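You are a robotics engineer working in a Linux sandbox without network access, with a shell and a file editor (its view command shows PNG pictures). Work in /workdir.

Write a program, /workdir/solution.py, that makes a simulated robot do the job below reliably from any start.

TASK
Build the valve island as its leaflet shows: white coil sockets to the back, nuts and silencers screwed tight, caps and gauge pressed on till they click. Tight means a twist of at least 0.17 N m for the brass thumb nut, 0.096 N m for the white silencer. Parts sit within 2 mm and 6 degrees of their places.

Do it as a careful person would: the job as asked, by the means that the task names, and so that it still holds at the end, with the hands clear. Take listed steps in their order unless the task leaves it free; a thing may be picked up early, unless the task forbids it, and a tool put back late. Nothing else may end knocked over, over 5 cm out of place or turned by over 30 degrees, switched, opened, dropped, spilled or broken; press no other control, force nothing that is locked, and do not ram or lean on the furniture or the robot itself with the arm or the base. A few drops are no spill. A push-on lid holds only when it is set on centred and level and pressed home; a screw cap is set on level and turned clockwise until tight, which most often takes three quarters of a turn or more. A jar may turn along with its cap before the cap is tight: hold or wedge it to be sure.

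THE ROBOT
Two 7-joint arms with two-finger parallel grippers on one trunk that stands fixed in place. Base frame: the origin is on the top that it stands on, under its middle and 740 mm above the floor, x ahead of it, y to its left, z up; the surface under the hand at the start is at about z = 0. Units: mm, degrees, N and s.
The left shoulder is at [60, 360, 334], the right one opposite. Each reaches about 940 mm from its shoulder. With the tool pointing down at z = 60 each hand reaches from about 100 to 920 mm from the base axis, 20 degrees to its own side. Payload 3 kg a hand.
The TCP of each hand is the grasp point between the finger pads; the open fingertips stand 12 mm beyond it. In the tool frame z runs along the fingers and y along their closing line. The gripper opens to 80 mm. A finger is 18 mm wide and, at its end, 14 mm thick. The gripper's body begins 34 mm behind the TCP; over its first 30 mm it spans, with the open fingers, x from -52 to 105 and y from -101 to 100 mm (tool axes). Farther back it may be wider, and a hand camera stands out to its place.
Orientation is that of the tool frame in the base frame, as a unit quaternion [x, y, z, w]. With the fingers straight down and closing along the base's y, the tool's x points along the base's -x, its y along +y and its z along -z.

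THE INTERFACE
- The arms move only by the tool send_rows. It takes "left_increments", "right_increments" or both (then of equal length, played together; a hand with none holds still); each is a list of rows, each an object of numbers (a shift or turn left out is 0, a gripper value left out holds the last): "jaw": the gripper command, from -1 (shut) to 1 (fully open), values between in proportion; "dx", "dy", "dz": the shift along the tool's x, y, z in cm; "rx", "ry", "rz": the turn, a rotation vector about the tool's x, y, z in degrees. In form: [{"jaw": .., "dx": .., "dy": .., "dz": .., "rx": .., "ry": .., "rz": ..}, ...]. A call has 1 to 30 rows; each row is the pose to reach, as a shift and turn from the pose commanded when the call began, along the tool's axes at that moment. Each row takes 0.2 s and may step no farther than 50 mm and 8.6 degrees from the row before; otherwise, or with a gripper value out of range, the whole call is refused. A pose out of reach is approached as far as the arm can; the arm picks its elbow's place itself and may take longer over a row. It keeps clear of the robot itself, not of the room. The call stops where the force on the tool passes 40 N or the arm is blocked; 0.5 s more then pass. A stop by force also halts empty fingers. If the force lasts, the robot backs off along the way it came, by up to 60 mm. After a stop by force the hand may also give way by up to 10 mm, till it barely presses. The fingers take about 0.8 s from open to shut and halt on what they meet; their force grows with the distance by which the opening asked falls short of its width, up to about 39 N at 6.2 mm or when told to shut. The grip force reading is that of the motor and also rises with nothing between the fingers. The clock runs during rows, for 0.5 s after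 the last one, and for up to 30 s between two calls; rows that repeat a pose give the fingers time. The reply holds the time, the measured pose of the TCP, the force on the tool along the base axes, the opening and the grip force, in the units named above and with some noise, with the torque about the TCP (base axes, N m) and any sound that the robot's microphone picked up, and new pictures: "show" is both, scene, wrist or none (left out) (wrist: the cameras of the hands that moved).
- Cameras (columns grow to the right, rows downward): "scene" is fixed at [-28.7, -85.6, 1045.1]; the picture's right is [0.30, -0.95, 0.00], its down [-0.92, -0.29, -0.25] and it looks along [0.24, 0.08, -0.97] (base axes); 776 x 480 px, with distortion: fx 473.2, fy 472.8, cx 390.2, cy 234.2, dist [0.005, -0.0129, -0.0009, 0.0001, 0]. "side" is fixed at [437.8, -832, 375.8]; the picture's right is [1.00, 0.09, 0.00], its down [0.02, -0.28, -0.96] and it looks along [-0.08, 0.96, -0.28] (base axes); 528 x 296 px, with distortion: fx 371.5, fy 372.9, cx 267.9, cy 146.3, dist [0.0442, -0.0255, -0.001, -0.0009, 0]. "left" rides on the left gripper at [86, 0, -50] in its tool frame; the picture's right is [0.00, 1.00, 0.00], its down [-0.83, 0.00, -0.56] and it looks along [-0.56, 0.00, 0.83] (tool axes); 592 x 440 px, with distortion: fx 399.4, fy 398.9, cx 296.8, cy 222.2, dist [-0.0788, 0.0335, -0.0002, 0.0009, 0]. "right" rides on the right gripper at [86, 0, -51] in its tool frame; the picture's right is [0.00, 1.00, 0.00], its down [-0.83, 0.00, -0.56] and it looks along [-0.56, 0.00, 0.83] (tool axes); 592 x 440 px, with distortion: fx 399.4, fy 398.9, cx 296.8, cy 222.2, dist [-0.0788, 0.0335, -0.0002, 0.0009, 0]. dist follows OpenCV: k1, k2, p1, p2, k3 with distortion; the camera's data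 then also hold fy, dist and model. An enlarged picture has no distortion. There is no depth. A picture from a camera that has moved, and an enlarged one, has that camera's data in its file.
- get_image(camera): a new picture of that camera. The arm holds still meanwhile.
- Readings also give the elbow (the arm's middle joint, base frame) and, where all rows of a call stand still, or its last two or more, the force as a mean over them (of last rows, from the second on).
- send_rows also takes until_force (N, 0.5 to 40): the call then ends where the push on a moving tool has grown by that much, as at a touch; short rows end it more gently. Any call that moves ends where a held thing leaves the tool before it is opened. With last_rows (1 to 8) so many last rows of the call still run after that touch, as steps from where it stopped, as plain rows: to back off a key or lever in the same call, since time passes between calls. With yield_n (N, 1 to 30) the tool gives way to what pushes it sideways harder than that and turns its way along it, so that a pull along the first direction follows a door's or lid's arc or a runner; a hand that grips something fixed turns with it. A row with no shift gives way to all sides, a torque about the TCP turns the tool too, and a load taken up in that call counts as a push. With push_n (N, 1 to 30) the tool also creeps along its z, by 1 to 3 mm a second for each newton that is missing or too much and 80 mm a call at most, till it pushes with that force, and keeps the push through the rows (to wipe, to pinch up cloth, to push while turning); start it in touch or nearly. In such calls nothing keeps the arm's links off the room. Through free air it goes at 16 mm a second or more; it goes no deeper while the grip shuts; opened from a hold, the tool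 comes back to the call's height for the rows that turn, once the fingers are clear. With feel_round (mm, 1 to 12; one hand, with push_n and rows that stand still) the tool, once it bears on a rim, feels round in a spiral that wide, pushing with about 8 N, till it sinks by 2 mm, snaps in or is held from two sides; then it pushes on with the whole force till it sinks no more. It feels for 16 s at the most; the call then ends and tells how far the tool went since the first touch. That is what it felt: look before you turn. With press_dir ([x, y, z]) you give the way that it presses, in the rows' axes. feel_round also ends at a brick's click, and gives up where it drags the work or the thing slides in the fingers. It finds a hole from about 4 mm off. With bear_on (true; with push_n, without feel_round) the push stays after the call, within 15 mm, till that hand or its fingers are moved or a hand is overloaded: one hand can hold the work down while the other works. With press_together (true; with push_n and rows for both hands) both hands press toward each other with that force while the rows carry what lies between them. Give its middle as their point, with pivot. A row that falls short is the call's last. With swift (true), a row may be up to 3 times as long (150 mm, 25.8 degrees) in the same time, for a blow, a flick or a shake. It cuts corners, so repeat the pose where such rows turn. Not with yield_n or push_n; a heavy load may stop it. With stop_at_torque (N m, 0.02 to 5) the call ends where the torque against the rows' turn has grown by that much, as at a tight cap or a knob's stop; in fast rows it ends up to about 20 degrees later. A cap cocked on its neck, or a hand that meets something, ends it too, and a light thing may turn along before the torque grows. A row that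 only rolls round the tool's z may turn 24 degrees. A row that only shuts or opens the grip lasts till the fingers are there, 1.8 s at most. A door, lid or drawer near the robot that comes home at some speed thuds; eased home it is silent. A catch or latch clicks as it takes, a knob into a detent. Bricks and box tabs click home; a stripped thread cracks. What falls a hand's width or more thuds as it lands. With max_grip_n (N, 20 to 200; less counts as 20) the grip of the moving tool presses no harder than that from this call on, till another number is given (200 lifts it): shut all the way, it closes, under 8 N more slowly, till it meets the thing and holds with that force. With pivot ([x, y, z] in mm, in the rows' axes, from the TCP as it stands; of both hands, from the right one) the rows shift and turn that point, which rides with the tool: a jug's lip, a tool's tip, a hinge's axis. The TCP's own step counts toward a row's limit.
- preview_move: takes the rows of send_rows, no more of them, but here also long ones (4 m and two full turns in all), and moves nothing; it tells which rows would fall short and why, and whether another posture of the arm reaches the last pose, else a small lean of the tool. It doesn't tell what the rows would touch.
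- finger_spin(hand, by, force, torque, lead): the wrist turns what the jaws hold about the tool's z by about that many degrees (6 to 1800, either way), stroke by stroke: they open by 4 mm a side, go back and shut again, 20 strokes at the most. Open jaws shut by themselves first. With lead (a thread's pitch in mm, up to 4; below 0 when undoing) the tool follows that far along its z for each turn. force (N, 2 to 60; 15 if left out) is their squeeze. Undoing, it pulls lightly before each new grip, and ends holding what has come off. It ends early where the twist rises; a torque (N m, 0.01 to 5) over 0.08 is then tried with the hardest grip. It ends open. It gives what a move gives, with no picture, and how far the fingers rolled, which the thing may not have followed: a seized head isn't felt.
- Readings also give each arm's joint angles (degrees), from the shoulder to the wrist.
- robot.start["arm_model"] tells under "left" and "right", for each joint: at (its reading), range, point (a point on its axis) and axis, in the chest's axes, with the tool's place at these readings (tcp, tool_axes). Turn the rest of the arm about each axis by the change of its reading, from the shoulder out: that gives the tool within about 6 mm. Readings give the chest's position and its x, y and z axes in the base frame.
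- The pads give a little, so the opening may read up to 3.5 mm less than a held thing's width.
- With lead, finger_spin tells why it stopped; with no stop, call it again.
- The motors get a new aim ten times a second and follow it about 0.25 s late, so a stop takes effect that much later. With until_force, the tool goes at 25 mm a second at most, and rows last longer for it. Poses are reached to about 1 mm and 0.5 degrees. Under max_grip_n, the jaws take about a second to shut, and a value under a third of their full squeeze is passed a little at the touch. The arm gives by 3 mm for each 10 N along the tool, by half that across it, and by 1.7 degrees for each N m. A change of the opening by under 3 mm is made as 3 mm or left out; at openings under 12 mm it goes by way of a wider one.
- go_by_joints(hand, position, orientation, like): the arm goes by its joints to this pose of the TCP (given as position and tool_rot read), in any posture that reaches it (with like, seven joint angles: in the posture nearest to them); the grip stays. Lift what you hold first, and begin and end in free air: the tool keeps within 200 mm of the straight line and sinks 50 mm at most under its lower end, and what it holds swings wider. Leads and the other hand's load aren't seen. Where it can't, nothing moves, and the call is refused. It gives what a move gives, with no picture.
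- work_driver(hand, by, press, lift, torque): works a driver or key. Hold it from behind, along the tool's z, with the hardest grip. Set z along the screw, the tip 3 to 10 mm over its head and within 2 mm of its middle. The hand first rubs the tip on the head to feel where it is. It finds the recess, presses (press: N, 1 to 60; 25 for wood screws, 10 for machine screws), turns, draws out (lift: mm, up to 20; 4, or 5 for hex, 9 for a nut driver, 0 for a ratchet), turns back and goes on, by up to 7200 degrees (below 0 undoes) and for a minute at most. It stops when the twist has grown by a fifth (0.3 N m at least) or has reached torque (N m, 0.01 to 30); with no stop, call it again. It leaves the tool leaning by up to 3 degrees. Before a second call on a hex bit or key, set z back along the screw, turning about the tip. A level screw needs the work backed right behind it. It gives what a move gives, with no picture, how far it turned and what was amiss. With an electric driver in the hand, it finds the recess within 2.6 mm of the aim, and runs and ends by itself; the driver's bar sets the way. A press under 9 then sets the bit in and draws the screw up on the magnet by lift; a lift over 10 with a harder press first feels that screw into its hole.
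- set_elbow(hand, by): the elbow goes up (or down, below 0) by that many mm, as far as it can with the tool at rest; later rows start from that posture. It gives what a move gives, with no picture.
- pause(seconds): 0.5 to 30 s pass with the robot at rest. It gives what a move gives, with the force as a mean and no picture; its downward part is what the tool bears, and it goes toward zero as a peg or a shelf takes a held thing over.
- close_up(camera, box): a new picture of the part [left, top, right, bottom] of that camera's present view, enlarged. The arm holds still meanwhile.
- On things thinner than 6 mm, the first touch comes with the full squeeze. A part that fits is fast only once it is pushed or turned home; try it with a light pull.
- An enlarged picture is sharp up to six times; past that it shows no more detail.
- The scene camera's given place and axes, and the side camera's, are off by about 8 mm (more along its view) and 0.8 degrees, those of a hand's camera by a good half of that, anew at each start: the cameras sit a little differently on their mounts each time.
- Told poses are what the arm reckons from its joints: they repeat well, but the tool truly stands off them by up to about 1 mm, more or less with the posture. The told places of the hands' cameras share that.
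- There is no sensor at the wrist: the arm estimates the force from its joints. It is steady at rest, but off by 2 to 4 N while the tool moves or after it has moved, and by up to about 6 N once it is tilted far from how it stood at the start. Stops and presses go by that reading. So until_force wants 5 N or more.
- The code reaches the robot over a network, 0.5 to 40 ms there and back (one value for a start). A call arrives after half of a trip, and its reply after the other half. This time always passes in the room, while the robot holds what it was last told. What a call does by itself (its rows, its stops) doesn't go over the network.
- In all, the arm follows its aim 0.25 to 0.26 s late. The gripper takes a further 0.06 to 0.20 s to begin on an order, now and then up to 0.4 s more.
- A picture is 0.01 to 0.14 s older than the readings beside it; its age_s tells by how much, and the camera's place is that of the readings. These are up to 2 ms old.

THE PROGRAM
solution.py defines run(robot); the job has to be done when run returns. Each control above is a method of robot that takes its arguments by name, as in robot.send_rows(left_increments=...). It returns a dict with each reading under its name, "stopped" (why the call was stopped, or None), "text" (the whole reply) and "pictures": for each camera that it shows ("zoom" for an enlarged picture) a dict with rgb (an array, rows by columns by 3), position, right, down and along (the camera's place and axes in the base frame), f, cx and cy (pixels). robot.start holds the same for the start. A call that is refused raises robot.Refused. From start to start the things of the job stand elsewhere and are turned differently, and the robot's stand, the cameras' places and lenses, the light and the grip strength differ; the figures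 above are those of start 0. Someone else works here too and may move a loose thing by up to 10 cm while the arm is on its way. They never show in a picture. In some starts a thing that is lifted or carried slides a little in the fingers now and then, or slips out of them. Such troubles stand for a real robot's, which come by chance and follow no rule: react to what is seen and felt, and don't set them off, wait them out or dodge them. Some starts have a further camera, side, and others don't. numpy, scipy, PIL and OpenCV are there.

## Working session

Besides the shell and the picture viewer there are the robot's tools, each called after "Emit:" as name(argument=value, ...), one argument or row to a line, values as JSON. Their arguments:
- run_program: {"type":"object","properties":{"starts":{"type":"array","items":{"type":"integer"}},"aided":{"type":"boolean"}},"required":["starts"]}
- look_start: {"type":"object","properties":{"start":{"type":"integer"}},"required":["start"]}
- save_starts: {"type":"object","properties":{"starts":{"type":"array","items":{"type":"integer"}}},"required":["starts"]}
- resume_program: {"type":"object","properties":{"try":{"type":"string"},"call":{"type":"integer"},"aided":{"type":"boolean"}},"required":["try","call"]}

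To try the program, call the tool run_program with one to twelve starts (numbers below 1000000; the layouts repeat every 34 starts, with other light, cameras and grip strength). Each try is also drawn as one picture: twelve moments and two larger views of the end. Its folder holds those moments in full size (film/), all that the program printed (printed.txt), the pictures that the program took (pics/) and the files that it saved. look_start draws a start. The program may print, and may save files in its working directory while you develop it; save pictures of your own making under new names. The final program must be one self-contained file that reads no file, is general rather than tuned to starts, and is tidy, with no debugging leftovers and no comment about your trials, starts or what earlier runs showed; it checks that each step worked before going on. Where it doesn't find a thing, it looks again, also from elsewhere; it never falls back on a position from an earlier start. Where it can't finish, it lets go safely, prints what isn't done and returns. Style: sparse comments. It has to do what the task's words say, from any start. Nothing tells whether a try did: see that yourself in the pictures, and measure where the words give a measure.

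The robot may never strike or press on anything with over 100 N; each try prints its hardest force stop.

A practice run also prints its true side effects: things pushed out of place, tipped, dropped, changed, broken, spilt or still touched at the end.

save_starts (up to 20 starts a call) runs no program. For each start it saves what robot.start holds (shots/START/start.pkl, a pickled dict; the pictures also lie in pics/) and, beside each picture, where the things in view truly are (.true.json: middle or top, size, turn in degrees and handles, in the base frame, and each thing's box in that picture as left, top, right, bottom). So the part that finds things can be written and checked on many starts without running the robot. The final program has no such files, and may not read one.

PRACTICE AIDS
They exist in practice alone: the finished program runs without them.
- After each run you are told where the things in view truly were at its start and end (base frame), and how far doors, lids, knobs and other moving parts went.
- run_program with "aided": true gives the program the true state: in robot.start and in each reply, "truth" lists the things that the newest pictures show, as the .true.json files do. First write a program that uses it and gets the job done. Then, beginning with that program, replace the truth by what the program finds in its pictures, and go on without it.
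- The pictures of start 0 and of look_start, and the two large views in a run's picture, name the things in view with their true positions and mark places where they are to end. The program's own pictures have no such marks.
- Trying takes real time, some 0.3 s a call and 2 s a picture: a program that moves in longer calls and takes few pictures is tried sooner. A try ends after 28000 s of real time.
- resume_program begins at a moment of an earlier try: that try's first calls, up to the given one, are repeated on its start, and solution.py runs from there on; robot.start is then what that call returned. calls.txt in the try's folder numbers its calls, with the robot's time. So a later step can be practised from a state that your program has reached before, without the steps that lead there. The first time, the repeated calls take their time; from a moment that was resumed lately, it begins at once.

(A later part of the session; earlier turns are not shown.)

```bash
cd /workdir; cat src/pb_work.py src/pc_job.py
```

```text
# ---------------------------------------------------------------- handling the parts

TOUCH = 9.0


class Worker:
    def __init__(self, finder):
        self.finder, self.room, self.rig = finder, finder.room, finder.rig
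        self.planner, self.hold = Planner(self.room), None

    def rise(self, hand, least=0.0):
        T, load = self.rig.tool(hand), self.room.loads[hand]
        hang = T[2, 3] - apply(T @ load[1], load[0].shape.corners)[:, 2].min() if load else 0.0
        high = self.room.overhead(T, hang, least)
        if high[2, 3] > T[2, 3] + 3:
            self.rig.glide(hand, shift(z=3) @ T, high)

    def lower(self, hand, *goals, force=TOUCH):
        """Goes gently through the goals; gives how far above the last one the tool was stopped."""
        self.rig.glide(hand, *goals, step=2.5, until_force=force)
        return (self.rig.tool(hand) - goals[-1])[2, 3]

    def feel(self, hand, force):
        """Feels round for the way in, and pushes down with that force."""
        down = -self.rig.tool(hand)[2, :3]
        return self.rig.call("send_rows", **{hand + "_increments": [{"dz": 0.0}] * 3}, push_n=force, feel_round=4,
                             press_dir=down.tolist())

    def go_over(self, hand, stance):
        self.room.park(other(hand))
        try:
            self.room.travel(hand, stance.q_high, stance.high)
            self.check_load(hand)
            if not self.rig.can_glide(hand, stance.T):
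                raise Trouble("the arm cannot go down there")
        except Trouble:
            self.check_load(hand)
            self.planner.failed.append((hand, stance.T))
            raise

    def grips_load(self, hand):
        return -4.5 < self.rig.opening(hand) - self.hold[2] < 2.5

    def check_load(self, hand):
        load = self.room.loads[hand]
        if load and self.rig.opening(hand) < 2.5:
            part, self.room.loads[hand] = load[0], None
            part.T = self.rig.tool(hand) @ load[1]
            self.finder.lost.append(part)
            raise Trouble(f"the {part.name} slipped out of the fingers")

    def pick(self, plan):
        rig, room, hand, part, stance = self.rig, self.room, plan.hand, plan.part, plan.pick
        self.hold, before = plan.hold, part.T
        rig.jaws(hand, stance.opening)
        self.go_over(hand, stance)
        rig.glide(hand, shift(z=45) @ stance.T @ shift(z=-30))
        self.finder.confirm(rig.look(hand), part)
        T = part.T @ inv(before) @ stance.T
        if KINDS[part.name].period == ROUND and abs(before[2, 2]) > 0.97:
            T = shift(*(part.T - before)[:3, 3]) @ stance.T
        self.planner.need = 0.0
        fresh = self.planner.clearance(T, plan.hold[2], 1.0)
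        if fresh is None:
            self.planner.failed.append((hand, T))
            raise Trouble(f"no room for the fingers at the {part.name}")
        if fresh.opening != stance.opening:
            rig.jaws(hand, fresh.opening)
        if self.lower(hand, shift(z=40) @ fresh.T, fresh.T) > 2:
            self.planner.failed.append((hand, T))
            raise Trouble(f"the hand met something at the {part.name}")
        rig.jaws(hand, 0)
        if not self.grips_load(hand):
            rig.jaws(hand, fresh.opening)
            self.planner.failed.append((hand, T))
            raise Trouble(f"the {part.name} was not gripped")
        held = inv(rig.tool(hand)) @ part.T
        held[1, 3] -= apply(held, plan.hold[0])[1]
        room.loads[hand] = (part, held)
        room.replace([part], [])
        self.rise(hand, 40)
        self.check_load(hand)

    def aim(self, hand, berth, goal):
        """Looks at load and berth together; gives the tool's pose with the load at goal, and a stance for it."""
        part, held = self.room.loads[hand]
        view = self.rig.look(hand)
        held, _ = self.finder.in_hand(view, part, held, self.hold)
        self.room.loads[hand] = (part, held)
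        drift = self.finder.drift(view, berth, [(part.shape, view.tool @ held)])
        for self.planner.need in (0.9, -0.8):
            if stance := self.planner.clearance(goal @ inv(held), self.hold[2], berth.drop + 1):
                return drift @ goal @ inv(held), stance
        raise Trouble(f"the {part.name} does not sit well in the fingers")

    def place(self, hand, berth):
        rig, room = self.rig, self.room
        part, held = room.loads[hand]
        goal, stance = self.planner.put_held(hand, held, self.hold[2], berth)
        self.go_over(hand, stance)
        hover = shift(z=berth.entry + 12) @ goal @ inv(held)
        if rig.tool(hand)[2, 3] > hover[2, 3] + 25:
            rig.glide(hand, shift(z=20) @ hover)
        self.lower(hand, hover)
        for _ in range(3):
            self.check_load(hand)
            T, stance = self.aim(hand, berth, goal)
            self.lower(hand, shift(z=berth.entry + 3) @ T)
            if berth.insert(self, hand, T, stance):
                break
            rig.glide(hand, shift(z=berth.entry + 12) @ T, step=8)
        else:
            raise Trouble(f"the {part.name} does not go in")
        rig.jaws(hand, stance.opening)
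        part.T, room.loads[hand] = goal, None
        room.replace([], [part])
        berth.finish(self, hand, T, stance)
        rig.glide(hand, shift(z=45) @ T, shift(z=45) @ T @ shift(z=-30), step=12)
        return part

    def verify(self, hand, part, berth):
        view = self.rig.look(hand)
        drift = self.finder.drift(view, berth, [(part.shape, part.T)])
        spin = 0.01 if KINDS[part.name].period == ROUND else 4
        seen = self.finder.refit([view], Thing(part.name, drift @ part.T), (1, 1, 1, 2, 2, spin), aside=part)
        return untwist(inv(drift @ part.T) @ seen.T), seen.score

    def move(self, plan):
        self.pick(plan)
        part = self.place(plan.hand, plan.berth)
        self.verify(plan.hand, part, plan.berth)
        self.rise(plan.hand)
        return part

    def put_aside(self, hand):
        """Sets the load down wherever it can stand."""
        part, held = self.room.loads[hand]
        part.T = self.rig.tool(hand) @ held
        for berth in self.planner.rests(part):
            try:
                self.rise(hand)
                self.place(hand, berth)
                return
            except Trouble:
                if self.room.loads[hand] is None:
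                    return
        raise Trouble(f"no place to put the {part.name} down")

    def recover(self):
        for hand in HANDS:
            if self.room.loads[hand]:
                self.put_aside(hand)
            self.rise(hand)

    def choose(self, berth):
        """A plan for the handiest part of the berth's kind: to the berth, or else to a better place to take it."""
        planner = self.planner
        self.finder.find_lost()
        parts = [t for t in self.room.named(berth.name) if t.loose]
        if not parts:
            parts = [self.finder.search(berth.name)]
            if parts[0] is None:
                return None
        plans = [plan for part in parts if (plan := planner.plan(part, berth))]
        if plans:
            return min(plans, key=lambda plan: plan.cost)
        for part in parts:
            for rest in planner.rests(part):
                if plan := planner.plan(part, rest):
                    return plan
        return None

    def fit_part(self, berth):
        for _ in range(10):
            try:
                plan = self.choose(berth)
                if plan is None:
                    return False
                part = self.move(plan)
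                if plan.berth is berth:
                    part.fitted = True
                    return True
            except Trouble as trouble:
                print(f"{berth.name}: {trouble}")
                self.recover()
        return False


# ---------------------------------------------------------------- the job

class PressFit(Berth):
    def insert(self, worker, hand, T, stance):
        worker.lower(hand, shift(z=-12) @ T, force=7)
        worker.rig.call("pause", seconds=0.5)
        worker.lower(hand, shift(z=-12) @ worker.rig.tool(hand), force=30)
        worker.rig.call("pause", seconds=0.5)
        worker.rig.glide(hand, shift(z=6) @ worker.rig.tool(hand), step=2)
        return True


class Thread(Berth):
    def __init__(self, name, T, entry, sweep, torque, base):
        super().__init__(name, T, entry, 0.0, sweep, base=base)
        self.torque = torque

    def insert(self, worker, hand, T, stance):
        rig = worker.rig
        worker.lower(hand, T, force=7)
        rig.call("pause", seconds=0.5)
        for _ in range(12 if self.name == "silencer" else 4):
            start = rig.tool(hand)
            reply = rig.call("finger_spin", hand=hand, by=self.sweep if self.name == "silencer" else 360, force=20,
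                             torque=self.torque, lead=1.5)
            end = rig.tool(hand)
            rig.glide(hand, pose(end[:3, 3], start[:3, :3]))
            if _ % 3 == 0: rig.look(hand)
        return True


def leaflet_steps(room):
    island, base = room.island, room.named("manifold")[0]
    at = lambda u, v, z: island @ shift(u, v, z)
    valves = dict(zip(("blue valve", "red valve", "block", "green valve"), STATIONS))
    stems = [u for name, u in valves.items() if name != "block"]
    steps = [Berth("seal", at(u, 0, 0), 12, 7, base=base) for u in STATIONS]
    # The block has no stem to take it by, so it goes in while its neighbours' stems are not yet in the way.
    steps += [Berth(name, at(valves[name], 0, 5), 7, base=base) for name in sorted(valves, key="block".__ne__)]
    steps += [Berth("bar", at(0, STUDS[0][1], 37), 18.5, 3, base=base)]
    steps += [Thread("nut", at(*stud, 45), 10.5, 90, 0.25, base) for stud in STUDS]
    steps += [Berth("coil", at(u, STEM_BACK, 37), 37, 3, base=base) for u in stems]
    steps += [PressFit("cap", at(u, STEM_BACK, 65), 9, 0, base=base) for u in stems]
    steps += [Thread("silencer", at(*port, 0), 8, 75, 0.14, base) for port in EXHAUSTS]
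    return steps + [PressFit("gauge", at(*GAUGE_PORT, -10), 10, 0, base=base)]


def build(worker, steps):
    while steps and worker.fit_part(steps[0]):
        steps.pop(0)


def run(robot):
    room = Room(Rig(robot))
    survey = Survey(room)
    worker, steps = Worker(Finder(survey)), None
    try:
        survey.explore()
        worker.finder.take_stock()
        steps = leaflet_steps(room)
        build(worker, steps)
        for hand in HANDS:
            room.park(hand)
    except Trouble as trouble:
        print(f"Stopped: {trouble}")
    if steps is None or steps:
        print("Not done:", "everything" if steps is None else ", ".join(step.name for step in steps))
```

```bash
cd /workdir; cat src/p0_head.py src/p6_rig.py src/p7_room.py
```

```text
"""Builds the valve island: seals, valves, bar, nuts, coils, caps, silencers, gauge."""
import copy
import itertools

import cv2
import numpy as np
from scipy.optimize import least_squares
from scipy.spatial import ConvexHull, cKDTree
from scipy.spatial.transform import Rotation

cv2.setNumThreads(1)
HANDS = ("left", "right")
UP = np.array([0.0, 0.0, 1.0])


class Trouble(Exception):
    """A step did not work; the caller may try another way."""


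# ---------------------------------------------------------------- poses

def pose(xyz=(0, 0, 0), rot=None):
    T = np.eye(4)
    T[:3, 3] = xyz
    if rot is not None:
        T[:3, :3] = rot
    return T


def shift(x=0.0, y=0.0, z=0.0):
    return pose((x, y, z))


def turn(axis, degrees):
    return pose(rot=Rotation.from_euler(axis, degrees, degrees=True).as_matrix())


def twist(v):
    """Pose from a shift (mm) and a rotation vector (degrees)."""
    return pose(v[:3], Rotation.from_rotvec(np.radians(v[3:6])).as_matrix())


def untwist(T):
    return np.r_[T[:3, 3], np.degrees(Rotation.from_matrix(T[:3, :3]).as_rotvec())]


def inv(T):
    return pose(-T[:3, :3].T @ T[:3, 3], T[:3, :3].T)


def apply(T, points):
    return np.asarray(points, float) @ T[:3, :3].T + T[:3, 3]


def unit(v):
    return v / np.sqrt((v * v).sum(-1, keepdims=True) + 1e-18)


def wrap(degrees, period=360.0):
    return (degrees + period / 2) % period - period / 2


def yaw_of(T):
    return np.degrees(np.arctan2(T[1, 0], T[0, 0]))


def tilt_of(T):
    return np.degrees(np.arccos(np.clip(T[2, 2], -1, 1)))


def other(hand):
    return "left" if hand == "right" else "right"


DOWN = turn("y", 180)


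# ---------------------------------------------------------------- the robot

ROW_KEYS = ("dx", "dy", "dz", "rx", "ry", "rz")


class Rig:
    """The robot's readings, and its moves in terms of base-frame poses."""

    def __init__(self, robot):
        self.robot, self.state = robot, dict(robot.start)
        chest = pose(self.state["chest position"], np.array(self.state["chest axes"]).T)
        self.arms = {h: Arm(self.state["arm_model"][h], chest) for h in HANDS}
        self.cameras = {h: Camera(self.arms[h]) for h in HANDS}
        self.lenses = {h: View(self.state["pictures"][h], self.cameras[h]) for h in HANDS}
        self.pairs = {h: [(self.told(h), self.lenses[h].told)] for h in HANDS}
        for hand in HANDS:
            self.learn_mount(hand)

    def call(self, control, **arguments):
        try:
            reply = getattr(self.robot, control)(**arguments)
        except self.robot.Refused as refusal:
            raise Trouble(f"{control} was refused: {refusal}")
        self.state.update(reply)
        return reply

    def told(self, hand):
        return pose(self.state[hand + "_position"], Rotation.from_quat(self.state[hand + "_tool_rot"]).as_matrix())

    def tool(self, hand):
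        return self.arms[hand].bias(self.joints(hand)) @ self.told(hand)

    def learn_mount(self, hand):
        pairs, camera = self.pairs[hand], self.cameras[hand]
        first = inv(pairs[0][0]) @ pairs[0][1]

        def misses(x):
            return np.r_[0.1 * x[6:], np.ravel([untwist(inv(shift(*x[6:]) @ tool @ first @ twist(x)) @ eye)
                                                for tool, eye in pairs])]

        x = least_squares(misses, np.zeros(9)).x
        camera.mount, camera.offset = first @ twist(x), x[6:]

    def joints(self, hand):
        return np.array(self.state[hand + "_joint angles"], float)

    def opening(self, hand):
        return float(self.state[hand + "_opening"])

    def rows(self, hand, goals, step, spin=8.0):
        """Rows that lead in straight lines through the goals."""
        back, last, out = inv(self.tool(hand)), np.zeros(6), []
        for goal in goals:
            move = untwist(back @ goal)
            change = move - last
            count = int(np.ceil(max(np.linalg.norm(change[:3]) / step, np.linalg.norm(change[3:]) / spin, 0.1)))
            out += [last + change * (k + 1) / count for k in range(count)]
            last = move
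        if len(out) > 30:
            return self.rows(hand, goals, 1.2 * step, min(1.2 * spin, 24.0))
        return [dict(zip(ROW_KEYS, (move * (0.1, 0.1, 0.1, 1, 1, 1)).tolist())) for move in out]

    def can_glide(self, hand, *goals):
        reply = self.robot.preview_move(**{hand + "_increments": self.rows(hand, goals, 20)})
        return not reply.get(hand + " hand would fall short")

    def glide(self, hand, *goals, step=20.0, **options):
        return self.call("send_rows", **{hand + "_increments": self.rows(hand, goals, step)}, **options)

    def jaws(self, hand, width):
        self.call("send_rows", **{hand + "_increments": [{"jaw": float(np.clip(width / 40 - 1, -1, 1))}]})

    def swing(self, hand, T, q):
        T = inv(self.arms[hand].bias(q)) @ T
        return self.call("go_by_joints", hand=hand, position=T[:3, 3].tolist(), like=q.tolist(),
                         orientation=Rotation.from_matrix(T[:3, :3]).as_quat().tolist())

    def screens(self, hand, T, opening, joints):
        """What of the robot can block this hand's camera."""
        balls = [MAST_BALLS]
        for side, arm in self.arms.items():
            links = np.c_[arm.balls(joints[side])[0], arm.radii]
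            balls += [links[arm.link_of < 5] if side == hand else links, arm.foot]
        balls = np.vstack(balls)
        return [(Balls(balls[:, :3], balls[:, 3]), np.eye(4))] + [
            (SHAPES["finger"], T @ turn("z", a) @ shift(y=opening / 2)) for a in (0, 180)]

    def look(self, hand):
        picture = self.call("get_image", camera=hand)["pictures"][hand]
        joints = {h: self.joints(h) for h in HANDS}
        screens = self.screens(hand, self.tool(hand), self.opening(hand), joints)
        view = View(picture, self.cameras[hand], joints[hand], screens)
        self.pairs[hand].append((self.told(hand), view.told))
        return view

    def gaze(self, hand, target, yaw, distance, slant):
        """The tool pose from which the camera sees target at that distance, slant degrees off the vertical."""
        R = turn("z", yaw) @ DOWN @ turn("y", 34 - slant)
        camera = R @ self.cameras[hand].mount
        return shift(*(target - distance * camera[:3, 2] - camera[:3, 3])) @ R


# ---------------------------------------------------------------- keeping clear

# Boxes in tool axes, as x, y and z ranges: body, back plate, camera, its bracket and the wrist.
BODY = np.array([[-23, 23, -101, 101, -58, -34], [-32, 32, -101, 101, -104, -58], [-52, -23, -25, 25, -90, -47],
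                 [68, 96, -17, 17, -68, -32], [96, 105, -17, 17, -62, -40], [25, 70, -8, 8, -100, -58],
                 [-48, 48, -48, 48, -260, -104], [-32, 32, -92, 92, -150, -104]], float)
BOX_CORNERS = np.array([[x, y, z] for x in (0, 1) for y in (2, 3) for z in (4, 5)])
WALL, WINDOW = 420.0, -810.0


def finger_boxes(opening):
    w = opening / 2
    one = np.array([[-9, 9, w, w + 14.5, -6, 12], [-10, 10, w, w + 21, -20, -6], [-11, 11, w, w + 28, -34, -20]])
    return np.vstack([one, one[:, [0, 1, 3, 2, 4, 5]] * (1, 1, -1, -1, 1, 1)])


class Room:
    """What stands on the bench, and ways for the arms to get about among it."""

    def __init__(self, rig):
        self.rig, self.things, self.island, self.table = rig, [], None, 0.0
        self.loads = dict.fromkeys(HANDS)
        self.parking = {}
        for hand, side in zip(HANDS, (1, -1)):
            q = rig.arms[hand].postures(shift(320, 470 * side, 620) @ DOWN)
            self.parking[hand] = q[np.argmin(np.abs(q[:, [0, 2, 4]]).sum(1))]
        self.update()

    def update(self):
        """To be called when things have come, gone or moved."""
        clouds = [apply(t.T, t.shape.cloud) for t in self.things]
        self.cloud = np.vstack(clouds + [np.zeros((0, 3))])
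        self.tree = cKDTree(self.cloud)
        self.tall = cKDTree(self.cloud[self.cloud[:, 2] > self.table + 60])

    def named(self, name):
        return [t for t in self.things if t.name == name]

    def others(self, *things):
        return [t for t in self.things if t not in things]

    def replace(self, old, new):
        self.things = self.others(*old) + list(new)
        self.update()

    def plane_gaps(self, points):
        gap = points[..., 2] - self.table
        if self.island is not None:
            local = apply(inv(self.island), points)
            gap = np.minimum(gap, np.minimum(WALL - local[..., 1], local[..., 0] - WINDOW))
        return gap

    def box_gaps(self, T, boxes, far=25.0):
        """Distances, up to far, from boxes in the axes of T to the things and to the table and walls."""
        corners = apply(T, boxes[:, BOX_CORNERS])
        flat = self.plane_gaps(corners).min(1)
        low, high = corners.min((0, 1)) - far, corners.max((0, 1)) + far
        near = apply(inv(T), self.cloud[((self.cloud > low) & (self.cloud < high)).all(1)])
        gaps = np.full(len(boxes), far)
        for i, box in enumerate(boxes if len(near) else ()):
            out = np.maximum(box[::2] - near, near - box[1::2])
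            out = out[out.max(1) < far]
            if len(out):
                gaps[i] = min(far, (np.linalg.norm(out.clip(0), axis=1) + out.max(1).clip(None, 0)).min())
        return gaps, flat

    def hand_gaps(self, T, opening):
        """The room round the fingers, round the rest of the hand, and under the fingertips."""
        gaps, flat = self.box_gaps(T, np.vstack([finger_boxes(opening), BODY]))
        return gaps[:6].min(), min(gaps[6:].min(), flat[6:].min()), flat[:6].min()

    def overhead(self, T, hang=0.0, least=70.0):
        """T, raised until the hand, and a load that hangs so far under the TCP, pass over the island."""
        low = min(apply(T, np.vstack([finger_boxes(80), BODY])[:, BOX_CORNERS])[..., 2].min(), T[2, 3] - hang)
        return shift(z=max(self.table + 130 - low, least)) @ T

    def arm_gaps(self, hand, q, beside=None):
        """The room round the arm's links in each posture, with the other arm parked or at beside."""
        arm, second = self.rig.arms[hand], self.rig.arms[other(hand)]
        balls = arm.balls(q)
        fixed = np.vstack([np.c_[second.balls(self.parking[other(hand)] if beside is None else beside)[0],
                                 second.radii], second.foot])
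        gap = np.minimum(arm.own_gap(q, balls), ball_gap(balls, arm.radii, fixed[:, :3], fixed[:, 3]) - 10)
        links = (arm.link_of >= 2) & (arm.link_of <= 5)
        room = np.minimum(self.plane_gaps(balls[:, links]),
                          self.tall.query(balls[:, links], distance_upper_bound=150)[0]) - arm.radii[links]
        return np.minimum(gap, room.min(1) - 10)

    def postures(self, hand, T, least=0.0):
        """The postures that reach T with room to spare, and the cost of each, the cheapest first."""
        arm = self.rig.arms[hand]
        q = arm.postures(T, 6.0)
        if not len(q):
            return q, np.zeros(0)
        gap = self.arm_gaps(hand, q)
        cost = (12 * np.exp(-arm.slack(q) / 10) + 8 * np.exp(-gap.clip(0) / 20) + (q[:, 2] / 60) ** 2
                + (q[:, 4] / 70) ** 2 + 6 * np.exp(-(q[:, 3] - arm.limits[3, 0]) / 25))
        order = [i for i in np.argsort(cost) if gap[i] > least]
        return q[order], cost[order]

    def follow(self, hand, q, T):
        """The posture for T that is nearest to q, if there is one close by."""
        found, cost = self.postures(hand, T)
        if len(found):
            change = np.linalg.norm(found - q, axis=1)
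            best = np.argmin(change + 2 * cost)
            if change[best] < 70:
                return found[best]
        return None

    def leeway(self, hand, q):
        """For each posture, by how much the room round arm, hand and load passes what a swing needs."""
        arm = self.rig.arms[hand]
        boxes = [finger_boxes(self.rig.opening(hand)), BODY]
        if self.loads[hand] is not None:
            part, held = self.loads[hand]
            corners = apply(held, part.shape.corners)
            boxes.append(np.c_[corners.min(0), corners.max(0)].reshape(1, 6))
        hands = [np.min(self.box_gaps(T, np.vstack(boxes))) for T in arm.tools(q)]
        return np.minimum(np.array(hands) - 18, self.arm_gaps(hand, q, self.rig.joints(other(hand))) - 8)

    def is_free(self, hand, a, b):
        q = np.linspace(a, b, int(np.abs(b - a).max() / 4) + 4)
        spare = self.leeway(hand, q)
        way = np.linalg.norm(np.diff(self.rig.arms[hand].tools(q)[:, :3, 3], axis=0), axis=1).cumsum()
        way = np.r_[0, way]
        allowed = np.minimum(0, np.minimum(spare[0] - 1 + 0.1 * way, spare[-1] - 1 + 0.1 * (way[-1] - way)))
        return (spare >= allowed).all()

    def detours(self, hand, a, b):
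        """Lists of postures to pass on the way from a to b, the shortest first."""
        arm = self.rig.arms[hand]
        yield []
        ends = [a, b]
        for lift in (40, 90, 170):
            raised = [self.follow(hand, q, shift(z=lift) @ arm.tools(q)[0]) for q in (a, b)]
            ends = [old if new is None else new for old, new in zip(ends, raised)]
            yield ends
        chance = np.random.default_rng(0)
        for attempt in range(40):
            middle = self.parking[hand] + chance.normal(0, 20, 7) * (attempt > 0)
            middle[6] = (a[6] + b[6]) / 2
            if arm.slack(middle) > 5:
                yield [middle] if attempt % 2 else [ends[0], middle, ends[1]]

    def travel(self, hand, q, T=None):
        """Swings the arm through free air to the posture q, which has the tool at T."""
        rig, arm, start = self.rig, self.rig.arms[hand], self.rig.joints(hand)
        for via in self.detours(hand, start, q):
            path = [start, *via, q]
            if all(self.is_free(hand, a, b) for a, b in zip(path, path[1:])):
                break
        else:
            raise Trouble("no free way for the arm")
        stops = [p for a, b in zip(path, path[1:]) if np.abs(b - a).max() > 0.5
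                 for p in np.linspace(a, b, int(np.abs((b - a) * (1, 1, 1, 1, 0.6, 0.8, 0.3)).max() / 50) + 2)[1:]]
        for i, stop in enumerate(stops):
            goal = T if T is not None and i == len(stops) - 1 else arm.tools(stop)[0]
            try:
                reply = rig.swing(hand, goal, stop)
            except Trouble:
                if not rig.can_glide(hand, goal):
                    raise
                reply = rig.glide(hand, goal, step=30)
            if reply["stopped"] or np.linalg.norm((rig.tool(hand) - goal)[:3, 3]) > 8:
                raise Trouble(f"the arm did not arrive ({reply['stopped']})")

    def reach(self, hand, T):
        """Brings the tool to T, with the other arm parked."""
        q, cost = self.postures(hand, T)
        if not len(q):
            raise Trouble("out of reach")
        self.park(other(hand))
        self.travel(hand, q[np.argmin(cost + np.linalg.norm(q - self.rig.joints(hand), axis=1) / 60)], T)

    def park(self, hand):
        if np.abs(self.rig.joints(hand) - self.parking[hand]).max() > 12:
            self.travel(hand, self.parking[hand])
```

```bash
cd /workdir; cat src/p9_finder.py src/pa_plan.py
```

```text
# ---------------------------------------------------------------- keeping track of the parts

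class Finder:
    def __init__(self, survey):
        self.survey, self.room, self.rig = survey, survey.room, survey.rig
        self.lost = []

    def on_bench(self, points):
        local = apply(inv(self.room.island), points)
        clear = (points[:, 0] > -110) & (local[:, 1] < WALL) & (abs(local[:, 0]) < 600)
        for x, y, radius in [(0, 0, 50)] + [(*arm.shoulder[:2], 92) for arm in self.rig.arms.values()]:
            clear &= np.hypot(np.maximum(points[:, 0] - x, 0), points[:, 1] - y) > radius
        return clear

    def missing(self, name):
        held = [load[0] for load in self.room.loads.values() if load]
        return KINDS[name].count - sum(t.name == name for t in self.room.things + held)

    def supports(self, name, fallen):
        """The levels that a part may lie on, each with the thing that gives it."""
        room = self.room
        out = [(room.table, None)]
        if name in ("seal", "bar"):
            out = [(room.table + RAILS, None)] + out * fallen
        if fallen and name != "holder":
            for support, height in (("manifold", 0), ("rack", 5), ("holder", 15)):
                out += [(t.T[2, 3] + height, t) for t in room.named(support)]
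        return out

    def spot(self, views, name, fallen=False, near=None, radius=1e4):
        """What may be further parts of that name in these views, the best first."""
        room, found = self.room, []
        known = [t for t in room.things if t.name != "strangers" and not (t.name == "rack" and name == "bar")]
        for level, support in self.supports(name, fallen):
            def where(points):
                keep = self.on_bench(points)
                if near is not None:
                    keep &= np.linalg.norm((points - near)[:, :2], axis=1) < radius
                if support:
                    keep &= support.shape.depth(apply(inv(support.T), points * (1, 1, 0) + (level - 2) * UP)) < 10
                return keep

            if KINDS[name].patches:
                found += candidates(views, name, known, level, where, fallen, max(1, self.missing(name)))
            else:
                found += find_drilled(views, name, known, level, where)
        for holder in room.named("holder") if name in IN_HOLDER else ():
            for x in (-60.3, 0, 60.3):
                there = Thing(name, holder.T @ shift(x, 0, 15) @ IN_HOLDER[name])
                found.append(self.refit(views, there, (1, 1, 0.5 if name == "silencer" else 4, 0.01, 0.01, 30)))
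        found = [t for t in found if not any(overlap(t, k) for k in room.named(name))]
        return sorted(found, key=lambda t: -t.score)

    def refit(self, views, thing, free=ON_TABLE, slack=2.0, aside=None):
        """The thing as the best of these views have it, if it is within about slack of where it was."""
        others = posed(self.room.others(thing, aside))
        top = thing.centre + UP * (apply(thing.T, thing.shape.corners)[:, 2].max() - thing.centre[2])
        views = best_views(views, top, others)
        if not views:
            return Thing(thing.name, thing.T, 0.0)
        scale = max(1.0, views[0].focal[0] / np.linalg.norm(views[0].eye - top))
        T = fit(views, thing.shape, thing.T, others, free, spreads=np.geomspace(slack * scale, 1, 5))
        return Thing(thing.name, T, rate(views, thing.shape, T, others))

    def accept(self, thing):
        room = self.room
        room.replace([], [thing])
        if thing.name == "bar" and abs(thing.T[2, 3] - room.table - RAILS) < 1:
            back = thing.T @ turn("z", 0 if thing.T[:3, 1] @ room.island[:3, 1] > 0 else 180)
            room.replace(room.named("rack"), [Thing("rack", back @ shift(0, -72, -RAILS))])

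    def convincing(self, thing):
        return thing.score > (0.5 if "black" in KINDS[thing.name].patches else LIKELY)

    def take_stock(self):
        room, views = self.room, self.survey.views
        room.replace(room.named("leaflet"), [find_leaflet(views, room.island, (-380, -100)),
                                             find_leaflet(views, room.island, (440, 520))])
        doubts = {}
        for name in KINDS:
            for thing in self.spot(views, name):
                if self.missing(name) and not any(overlap(thing, t) for t in room.named(name)):
                    if self.convincing(thing):
                        self.accept(thing)
                    else:
                        doubts.setdefault(name, thing.centre)
        for name in KINDS:
            while self.missing(name) and self.search(name, doubts.pop(name, None), fallen=False):
                pass
        room.replace([], find_strangers(views, room.island, room.things))

    def close_look(self, point):
        """A near view of that point, from whichever hand has an easy way to it."""
        room, rig, options = self.room, self.rig, []
        for hand, yaw, slant in itertools.product(HANDS, range(0, 360, 30), (10, 30)):
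            T = rig.gaze(hand, point, yaw, 240, slant)
            q, cost = room.postures(hand, T, 10)
            eye = (T @ rig.cameras[hand].mount)[:3, 3]
            if len(q) and min(room.hand_gaps(T, 80)) > 20:
                blocked = any(t.shape.hides(apply(inv(t.T), [point + 15 * UP]), apply(inv(t.T), eye))[0]
                              for t in room.things)
                options.append((cost[0] + 10 * blocked + np.abs(q[0] - rig.joints(hand)).max() / 40, hand, T, q[0]))
        for _, hand, T, q in sorted(options, key=lambda o: o[0])[:4]:
            try:
                room.park(other(hand))
                room.travel(hand, q, T)
                return rig.look(hand)
            except Trouble:
                continue
        return None

    def search(self, name, near=None, fallen=True):
        """Looks about, round near first, until a further part of that name is found."""
        spots, views, tried = self.survey.spots, [], []
        wanted = np.ones(len(spots))
        for view in self.survey.views if near is None else ():
            wanted[self.survey.visible(view, spots)] *= 0.6
        if near is not None:
            wanted += 60 * np.exp(-0.5 * (np.linalg.norm(spots - near, axis=1) / 70) ** 2)
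        for _ in range(12):
            try:
                views.append(self.survey.next_view(wanted))
            except Trouble:
                break
            for lying in (False, True)[:1 + fallen]:
                hints = [t for t in self.spot(views[-2:], name, lying) if t.score > 0.3]
                for hint in hints[:2]:
                    if all(np.linalg.norm(hint.centre - p) > 15 for p in tried):
                        tried.append(hint.centre)
                        view = self.close_look(hint.centre)
                        found = self.spot([view], name, fallen, hint.centre, 45) if view else [hint]
                        if found and self.convincing(found[0]):
                            self.accept(found[0])
                            return found[0]
        return None

    def confirm(self, view, part):
        """Brings the part and its loose neighbours up to date from a near view; those not there are lost."""
        room, lost = self.room, []
        near = [t for t in room.others(part) if t.loose and np.linalg.norm(t.centre - part.centre) < 130]
        for thing in [part] + near:
            if thing is part or Outline(view, thing.shape, thing.T, posed(room.others(thing))).share > 0.7:
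                seen = self.refit([view], thing, slack=3.0)
                if self.convincing(seen):
                    thing.T, thing.score = seen.T, seen.score
                elif thing is part or seen.score < 0.2:
                    lost.append(thing)
        room.replace(lost, [])
        self.lost += lost
        if part in lost:
            found = self.spot([view], part.name, True, part.centre, 130)
            if found and self.convincing(found[0]):
                self.lost.remove(part)
                self.accept(found[0])
        if lost:
            raise Trouble(f"the {lost[0].name} is not where it was")

    def find_lost(self):
        while self.lost:
            thing = self.lost.pop(0)
            if self.missing(thing.name):
                self.search(thing.name, thing.centre)

    def in_hand(self, view, part, held, hold):
        """The pose of the load in the tool's axes as this view has it, and how well that is borne out."""
        shape, T, others = part.shape, view.tool @ held, posed(self.room.things)
        axes = turn("z", line_yaw(view.tool[:3, 1]))[:3, :3]
        spin = 4 if hold[1] is None and KINDS[part.name].period != ROUND else 0.3
        grip = pose(apply(T, hold[0]), axes)

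        def settle(start, free):
            found = fit([view], shape, start, others, (*free, spin), axes, (5, 4, 3, 2, 1.5, 1), pivot=hold[0])
            return rate([view], shape, found, others), found

        score, best = settle(T, (0.5, 0.3, 0.3, 0.3, 0.8))
        margin = 0.06
        for pitch in (0, -7, 7, -16, 16):
            start = grip @ turn("y", pitch) @ inv(grip) @ T
            _, start = best_slide(view, shape, start, np.arange(-10, 7, 0.4)[:, None] * UP, 0.5, others)
            slid = settle(start, (2, 0.3, 2, 0.3, 3))
            if slid[0] > score + margin:
                (score, best), margin = slid, 0.02
            if score > 0.7:
                break
        return (inv(view.tool) @ best if score > 0.3 else held), score

    def drift(self, view, berth, load=()):
        """What takes the berth from where it is thought to be to where this view has it."""
        base = berth.base
        if base is None:
            return np.eye(4)
        group = [t for t in self.room.things if t.fitted and base.name == "manifold"]
        others = posed(self.room.others(base, *group)) + list(load)
        free = (1, 1, 0.25, 0.03, 0.03, 0.25) if base.name == "manifold" else (3, 3, 0.25, 0.03, 0.03, 2)
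        T = fit([view], base.shape, base.T, others, free, spreads=(4, 3, 2, 1.5, 1), riders=posed(group))
        return T @ inv(base.T)


# ---------------------------------------------------------------- ways to take a part and put it down

X, Y, Z = np.eye(3)
# Where the pads go: a point of the part, the closing line (None for any line across its axis), the width
# there, and how far the fingertips pass the point. The first is the best.
VALVE_HOLDS = [((0, STEM_BACK, 48), None, 9, 10), ((0, 0, 18), Y, 52, 7), ((0, 0, 18), X, 22, 7)]
HOLDS = {
    "seal": [((0, 0, 2.5), Y, 52, 4.5), ((0, 0, 2.5), X, 22, 4.5)],
    "blue valve": VALVE_HOLDS,
    "red valve": VALVE_HOLDS,
    "green valve": VALVE_HOLDS,
    "block": [((0, 0, 21), Y, 52, 10), ((0, 0, 21), X, 22, 10)],
    "bar": [((x, 0, 4), Y, 16, 3) for x in (8, -8, 17, -17)],
    "nut": [((0, 0, 10), None, 24.5, 8)],
    "coil": [((0, 4.5, 18), Y, 33, 8), ((0, 0, 18), X, 22, 8)],
    "cap": [((0, 0, 8), None, 18, 6.5)],
    "silencer": [((0, 0, 24), None, 18, 8)],
    "gauge": [((0, 0, 27), None, 40, 6)],
}
PITCHES = range(-50, 71, 10)


class Berth:
    """A place for a part. It meets its pins or its hole at the height entry over that place, and may be let
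    go up to drop too high; sweep is the turn that the wrist must be able to make there."""

    def __init__(self, name, T, entry=0.0, drop=1.5, sweep=0.0, base=None):
        self.name, self.T, self.entry, self.drop, self.sweep, self.base = name, T, entry, drop, sweep, base

    def insert(self, worker, hand, T, stance):
        """Brings the load home, or to where it is let go; T is the tool's pose with the load at home."""
        low = shift(z=stance.lift or -0.5) @ T
        if worker.lower(hand, low) > 2:
            worker.feel(hand, 10)
        return (worker.rig.tool(hand) - low)[2, 3] < 2

    def finish(self, worker, hand, T, stance):
        pass


class Stance:
    """A pose of the tool at a part, with the opening that has most room there and the arm's postures."""

    def __init__(self, T, lift, opening, cost):
        self.T, self.lift, self.opening, self.cost = T, lift, opening, cost
        self.q = self.high = self.q_high = None


class Plan:
    def __init__(self, hand, part, hold, pick, berth, goal, place, cost):
        self.hand, self.part, self.hold, self.pick = hand, part, hold, pick
        self.berth, self.goal, self.place, self.cost = berth, goal, place, cost


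def line_yaw(line):
    """The yaw of a tool that closes along this level line."""
    return np.degrees(np.arctan2(-line[0], line[1]))


def alike(A, B, mm, degrees):
    change = untwist(inv(A) @ B)
    return np.linalg.norm(change[:3]) < mm and np.linalg.norm(change[3:]) < degrees


class Planner:
    def __init__(self, room):
        self.room, self.failed, self.memo, self.need = room, [], {}, 0.9

    def grips(self, part):
        """Rows of cost, hold and tool pose, for all the ways to close the fingers level on the part."""
        out, axis = [], part.T[:3, 2]
        for rank, hold in enumerate(HOLDS[part.name]):
            point, line, _, depth = hold
            if line is None and abs(axis[2]) > 0.97:
                yaws = yaw_of(self.room.island if KINDS[part.name].period == ROUND else part.T) + np.arange(0, 360, 15)
            else:
                line = np.cross(axis, UP) if line is None else part.T[:3, :3] @ line
                yaws = line_yaw(line) + np.array([0, 180]) if abs(line[2]) < 0.3 else ()
            for yaw, pitch in itertools.product(yaws, PITCHES):
                T = shift(*apply(part.T, point)) @ turn("z", yaw) @ DOWN @ turn("y", pitch) @ shift(z=depth - 12)
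                out.append((2.0 * rank + abs(pitch) / 5, hold, T))
        return sorted(out, key=lambda grip: grip[0])

    def clearance(self, T, width, most):
        """A stance at T, or up to most above it, if the hand has room there."""
        room = self.room
        for lift in np.arange(0, most + 0.1, 1.0):
            at = shift(z=lift) @ T
            fingers, body, floor = room.hand_gaps(at, width + 5)
            short = self.need - min(fingers, floor, body - 3)
            if short <= 0:
                break
            if lift + short > most:
                return None
        else:
            return None
        sides = []
        for spare in (14, 9, 5):
            if room.hand_gaps(at, width + spare)[0] >= self.need:
                sides.append((min(room.hand_gaps(shift(z=3) @ at, width + spare)[0], spare / 2), width + spare))
        side, opening = max(sides)
        return Stance(at, lift, opening, 12 * np.exp(-side / 1.5) + 6 * np.exp(-body / 6) + 0.4 * lift)

    def stance(self, hand, T, width, most, hang, sweep=0.0):
        """The same, if this arm also gets there from above, with a load that hangs so far below the tool."""
        key = (T.round(1) + 0.0).tobytes(), width, most
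        if key not in self.memo:
            self.memo[key] = self.clearance(T, width, most)
        if (hand, key) not in self.memo:
            self.memo[hand, key] = self.memo[key] and self.posture(hand, copy.copy(self.memo[key]), hang, sweep)
        return self.memo[hand, key]

    def posture(self, hand, stance, hang, sweep):
        room, T = self.room, stance.T
        for angle in np.linspace(0, sweep, int(sweep / 15) + 1)[1:]:
            fingers, body, _ = room.hand_gaps(T @ turn("z", angle), stance.opening)
            if min(fingers, body - 3) < self.need:
                return None
        q, cost = room.postures(hand, T)
        if sweep and len(q):
            ends = q + sweep * np.eye(7)[6] * np.sign(room.rig.arms[hand].axes[6] @ room.rig.arms[hand].tool[:3, 2])
            keep = (room.rig.arms[hand].slack(ends) > 8) & (room.arm_gaps(hand, ends) > 0)
            q, cost = q[keep], cost[keep]
        if not len(q):
            return None
        stance.high = room.overhead(T, hang)
        stance.q, stance.q_high = q[0], room.follow(hand, q[0], stance.high)
        if stance.q_high is None or min(room.hand_gaps(stance.high, stance.opening)) < 10:
            return None
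        stance.cost += cost[0] + 9 * sum(h == hand and alike(F, T, 20, 25) for h, F in self.failed)
        return stance

    def goals(self, berth, held):
        """The poses that all count as the berth's, as far as the fingers close level at them."""
        period, line = KINDS[berth.name].period, (berth.T @ inv(held))[:3, 1]
        if abs(line[2]) > 0.3:
            return []
        yaws = np.arange(0, 360, period if berth.base else 45)
        if period == ROUND:
            yaws = np.arange(0, 360, 15) + yaw_of(self.room.island) - line_yaw(line)
        return [pose(berth.T[:3, 3], (turn("z", yaw) @ berth.T)[:3, :3]) for yaw in yaws]

    def put(self, hand, held, width, berth):
        """The cheapest way to bring a part that is so held to the berth, as cost, goal and stance."""
        best = (np.inf, None, None)
        for goal in self.goals(berth, held):
            T = goal @ inv(held)
            slant = tilt_of(T @ DOWN)
            if slant > (2.5 if berth.sweep else 82):
                break
            hang = T[2, 3] - apply(goal, SHAPES[berth.name].corners)[:, 2].min()
            stance = self.stance(hand, T, width, berth.drop, hang, berth.sweep)
            if stance and stance.cost + slant / 8 < best[0]:
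                best = (stance.cost + slant / 8, goal, stance)
        return best

    def put_held(self, hand, held, width, berth):
        """The same for a part that is in the hand already, if need be with no room to spare."""
        for self.need in (0.9, -0.8):
            self.memo = {}
            _, goal, stance = self.put(hand, held, width, berth)
            if stance:
                return goal, stance
        raise Trouble(f"no way to set the {berth.name} down")

    def plan(self, part, berth):
        """The cheapest way to take the part to the berth in one move, if there is any."""
        best, bottom = None, apply(part.T, part.shape.corners)[:, 2].min()
        self.memo, self.need = {}, 0.9
        for base, hold, T in self.grips(part):
            if best and best.cost < base + 4:
                break
            slant = tilt_of(berth.T @ inv(part.T) @ T @ DOWN)
            for hand in HANDS if slant <= (2.5 if berth.sweep else 82) else ():
                pick = self.stance(hand, T, hold[2], 5.0, T[2, 3] - bottom)
                if pick and (best is None or base + pick.cost < best.cost):
                    cost, goal, place = self.put(hand, inv(pick.T) @ part.T, hold[2], berth)
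                    if place:
                        cost += base + pick.cost + np.abs(place.q - pick.q).max() / 60
                        if best is None or cost < best.cost:
                            best = Plan(hand, part, hold, pick, berth, goal, place, cost)
        return best

    def free_spots(self, part):
        """Points of the bench with room all round, in easy reach, the best first."""
        room = self.room
        spots = np.array([(x, y, room.table) for x in range(200, 521, 20) for y in range(-420, 561, 20)], float)
        local = apply(inv(room.island), spots)
        spots = spots[(abs(local[:, 0]) < 380) & (local[:, 1] < 160)]
        flat = np.vstack([apply(t.T, t.shape.cloud)[:, :2] for t in room.others(part)])
        free = cKDTree(flat).query(spots[:, :2])[0] - part.shape.radius
        merit = np.minimum(free, 70) - np.linalg.norm((spots - (400, room.island[1, 3] / 2, 0)) * (2, 1, 0), axis=1) / 12
        out = []
        for i in np.argsort(-merit):
            if free[i] > 15 and all(np.linalg.norm(spots[i] - p) > 90 for p in out):
                out.append(spots[i])
        return out[:6]

    def rests(self, part):
        """Where the part can be put down to be taken anew: upright if that can be, else nearer to upright."""
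        room, name = self.room, part.name
        if name in ("silencer", "gauge"):
            for holder in room.named("holder"):
                for x in (0, -60.3, 60.3):
                    berth = Berth(name, holder.T @ shift(x, 0, 15) @ IN_HOLDER[name], 8, 4, base=holder)
                    if not any(overlap(Thing(name, berth.T), t) for t in room.others(holder, part)):
                        yield berth
        ways = [] if name == "silencer" else [np.eye(4)]
        if tilt_of(part.T) > 120:
            ways += [pose(rot=Rotation.from_rotvec(a * np.pi / 2).as_matrix()) for a in (X, -X, Y, -Y)]
        if tilt_of(part.T) > 20:
            ways.append(pose(rot=part.T[:3, :3]))
        spots = self.free_spots(part)
        for R, spot in itertools.product(ways, spots):
            T = shift(*spot) @ turn("z", yaw_of(room.island)) @ R @ shift(*-part.shape.middle)
            yield Berth(name, resting(part.shape, T, room.table), drop=7 if name in ("seal", "bar") else 2)
```

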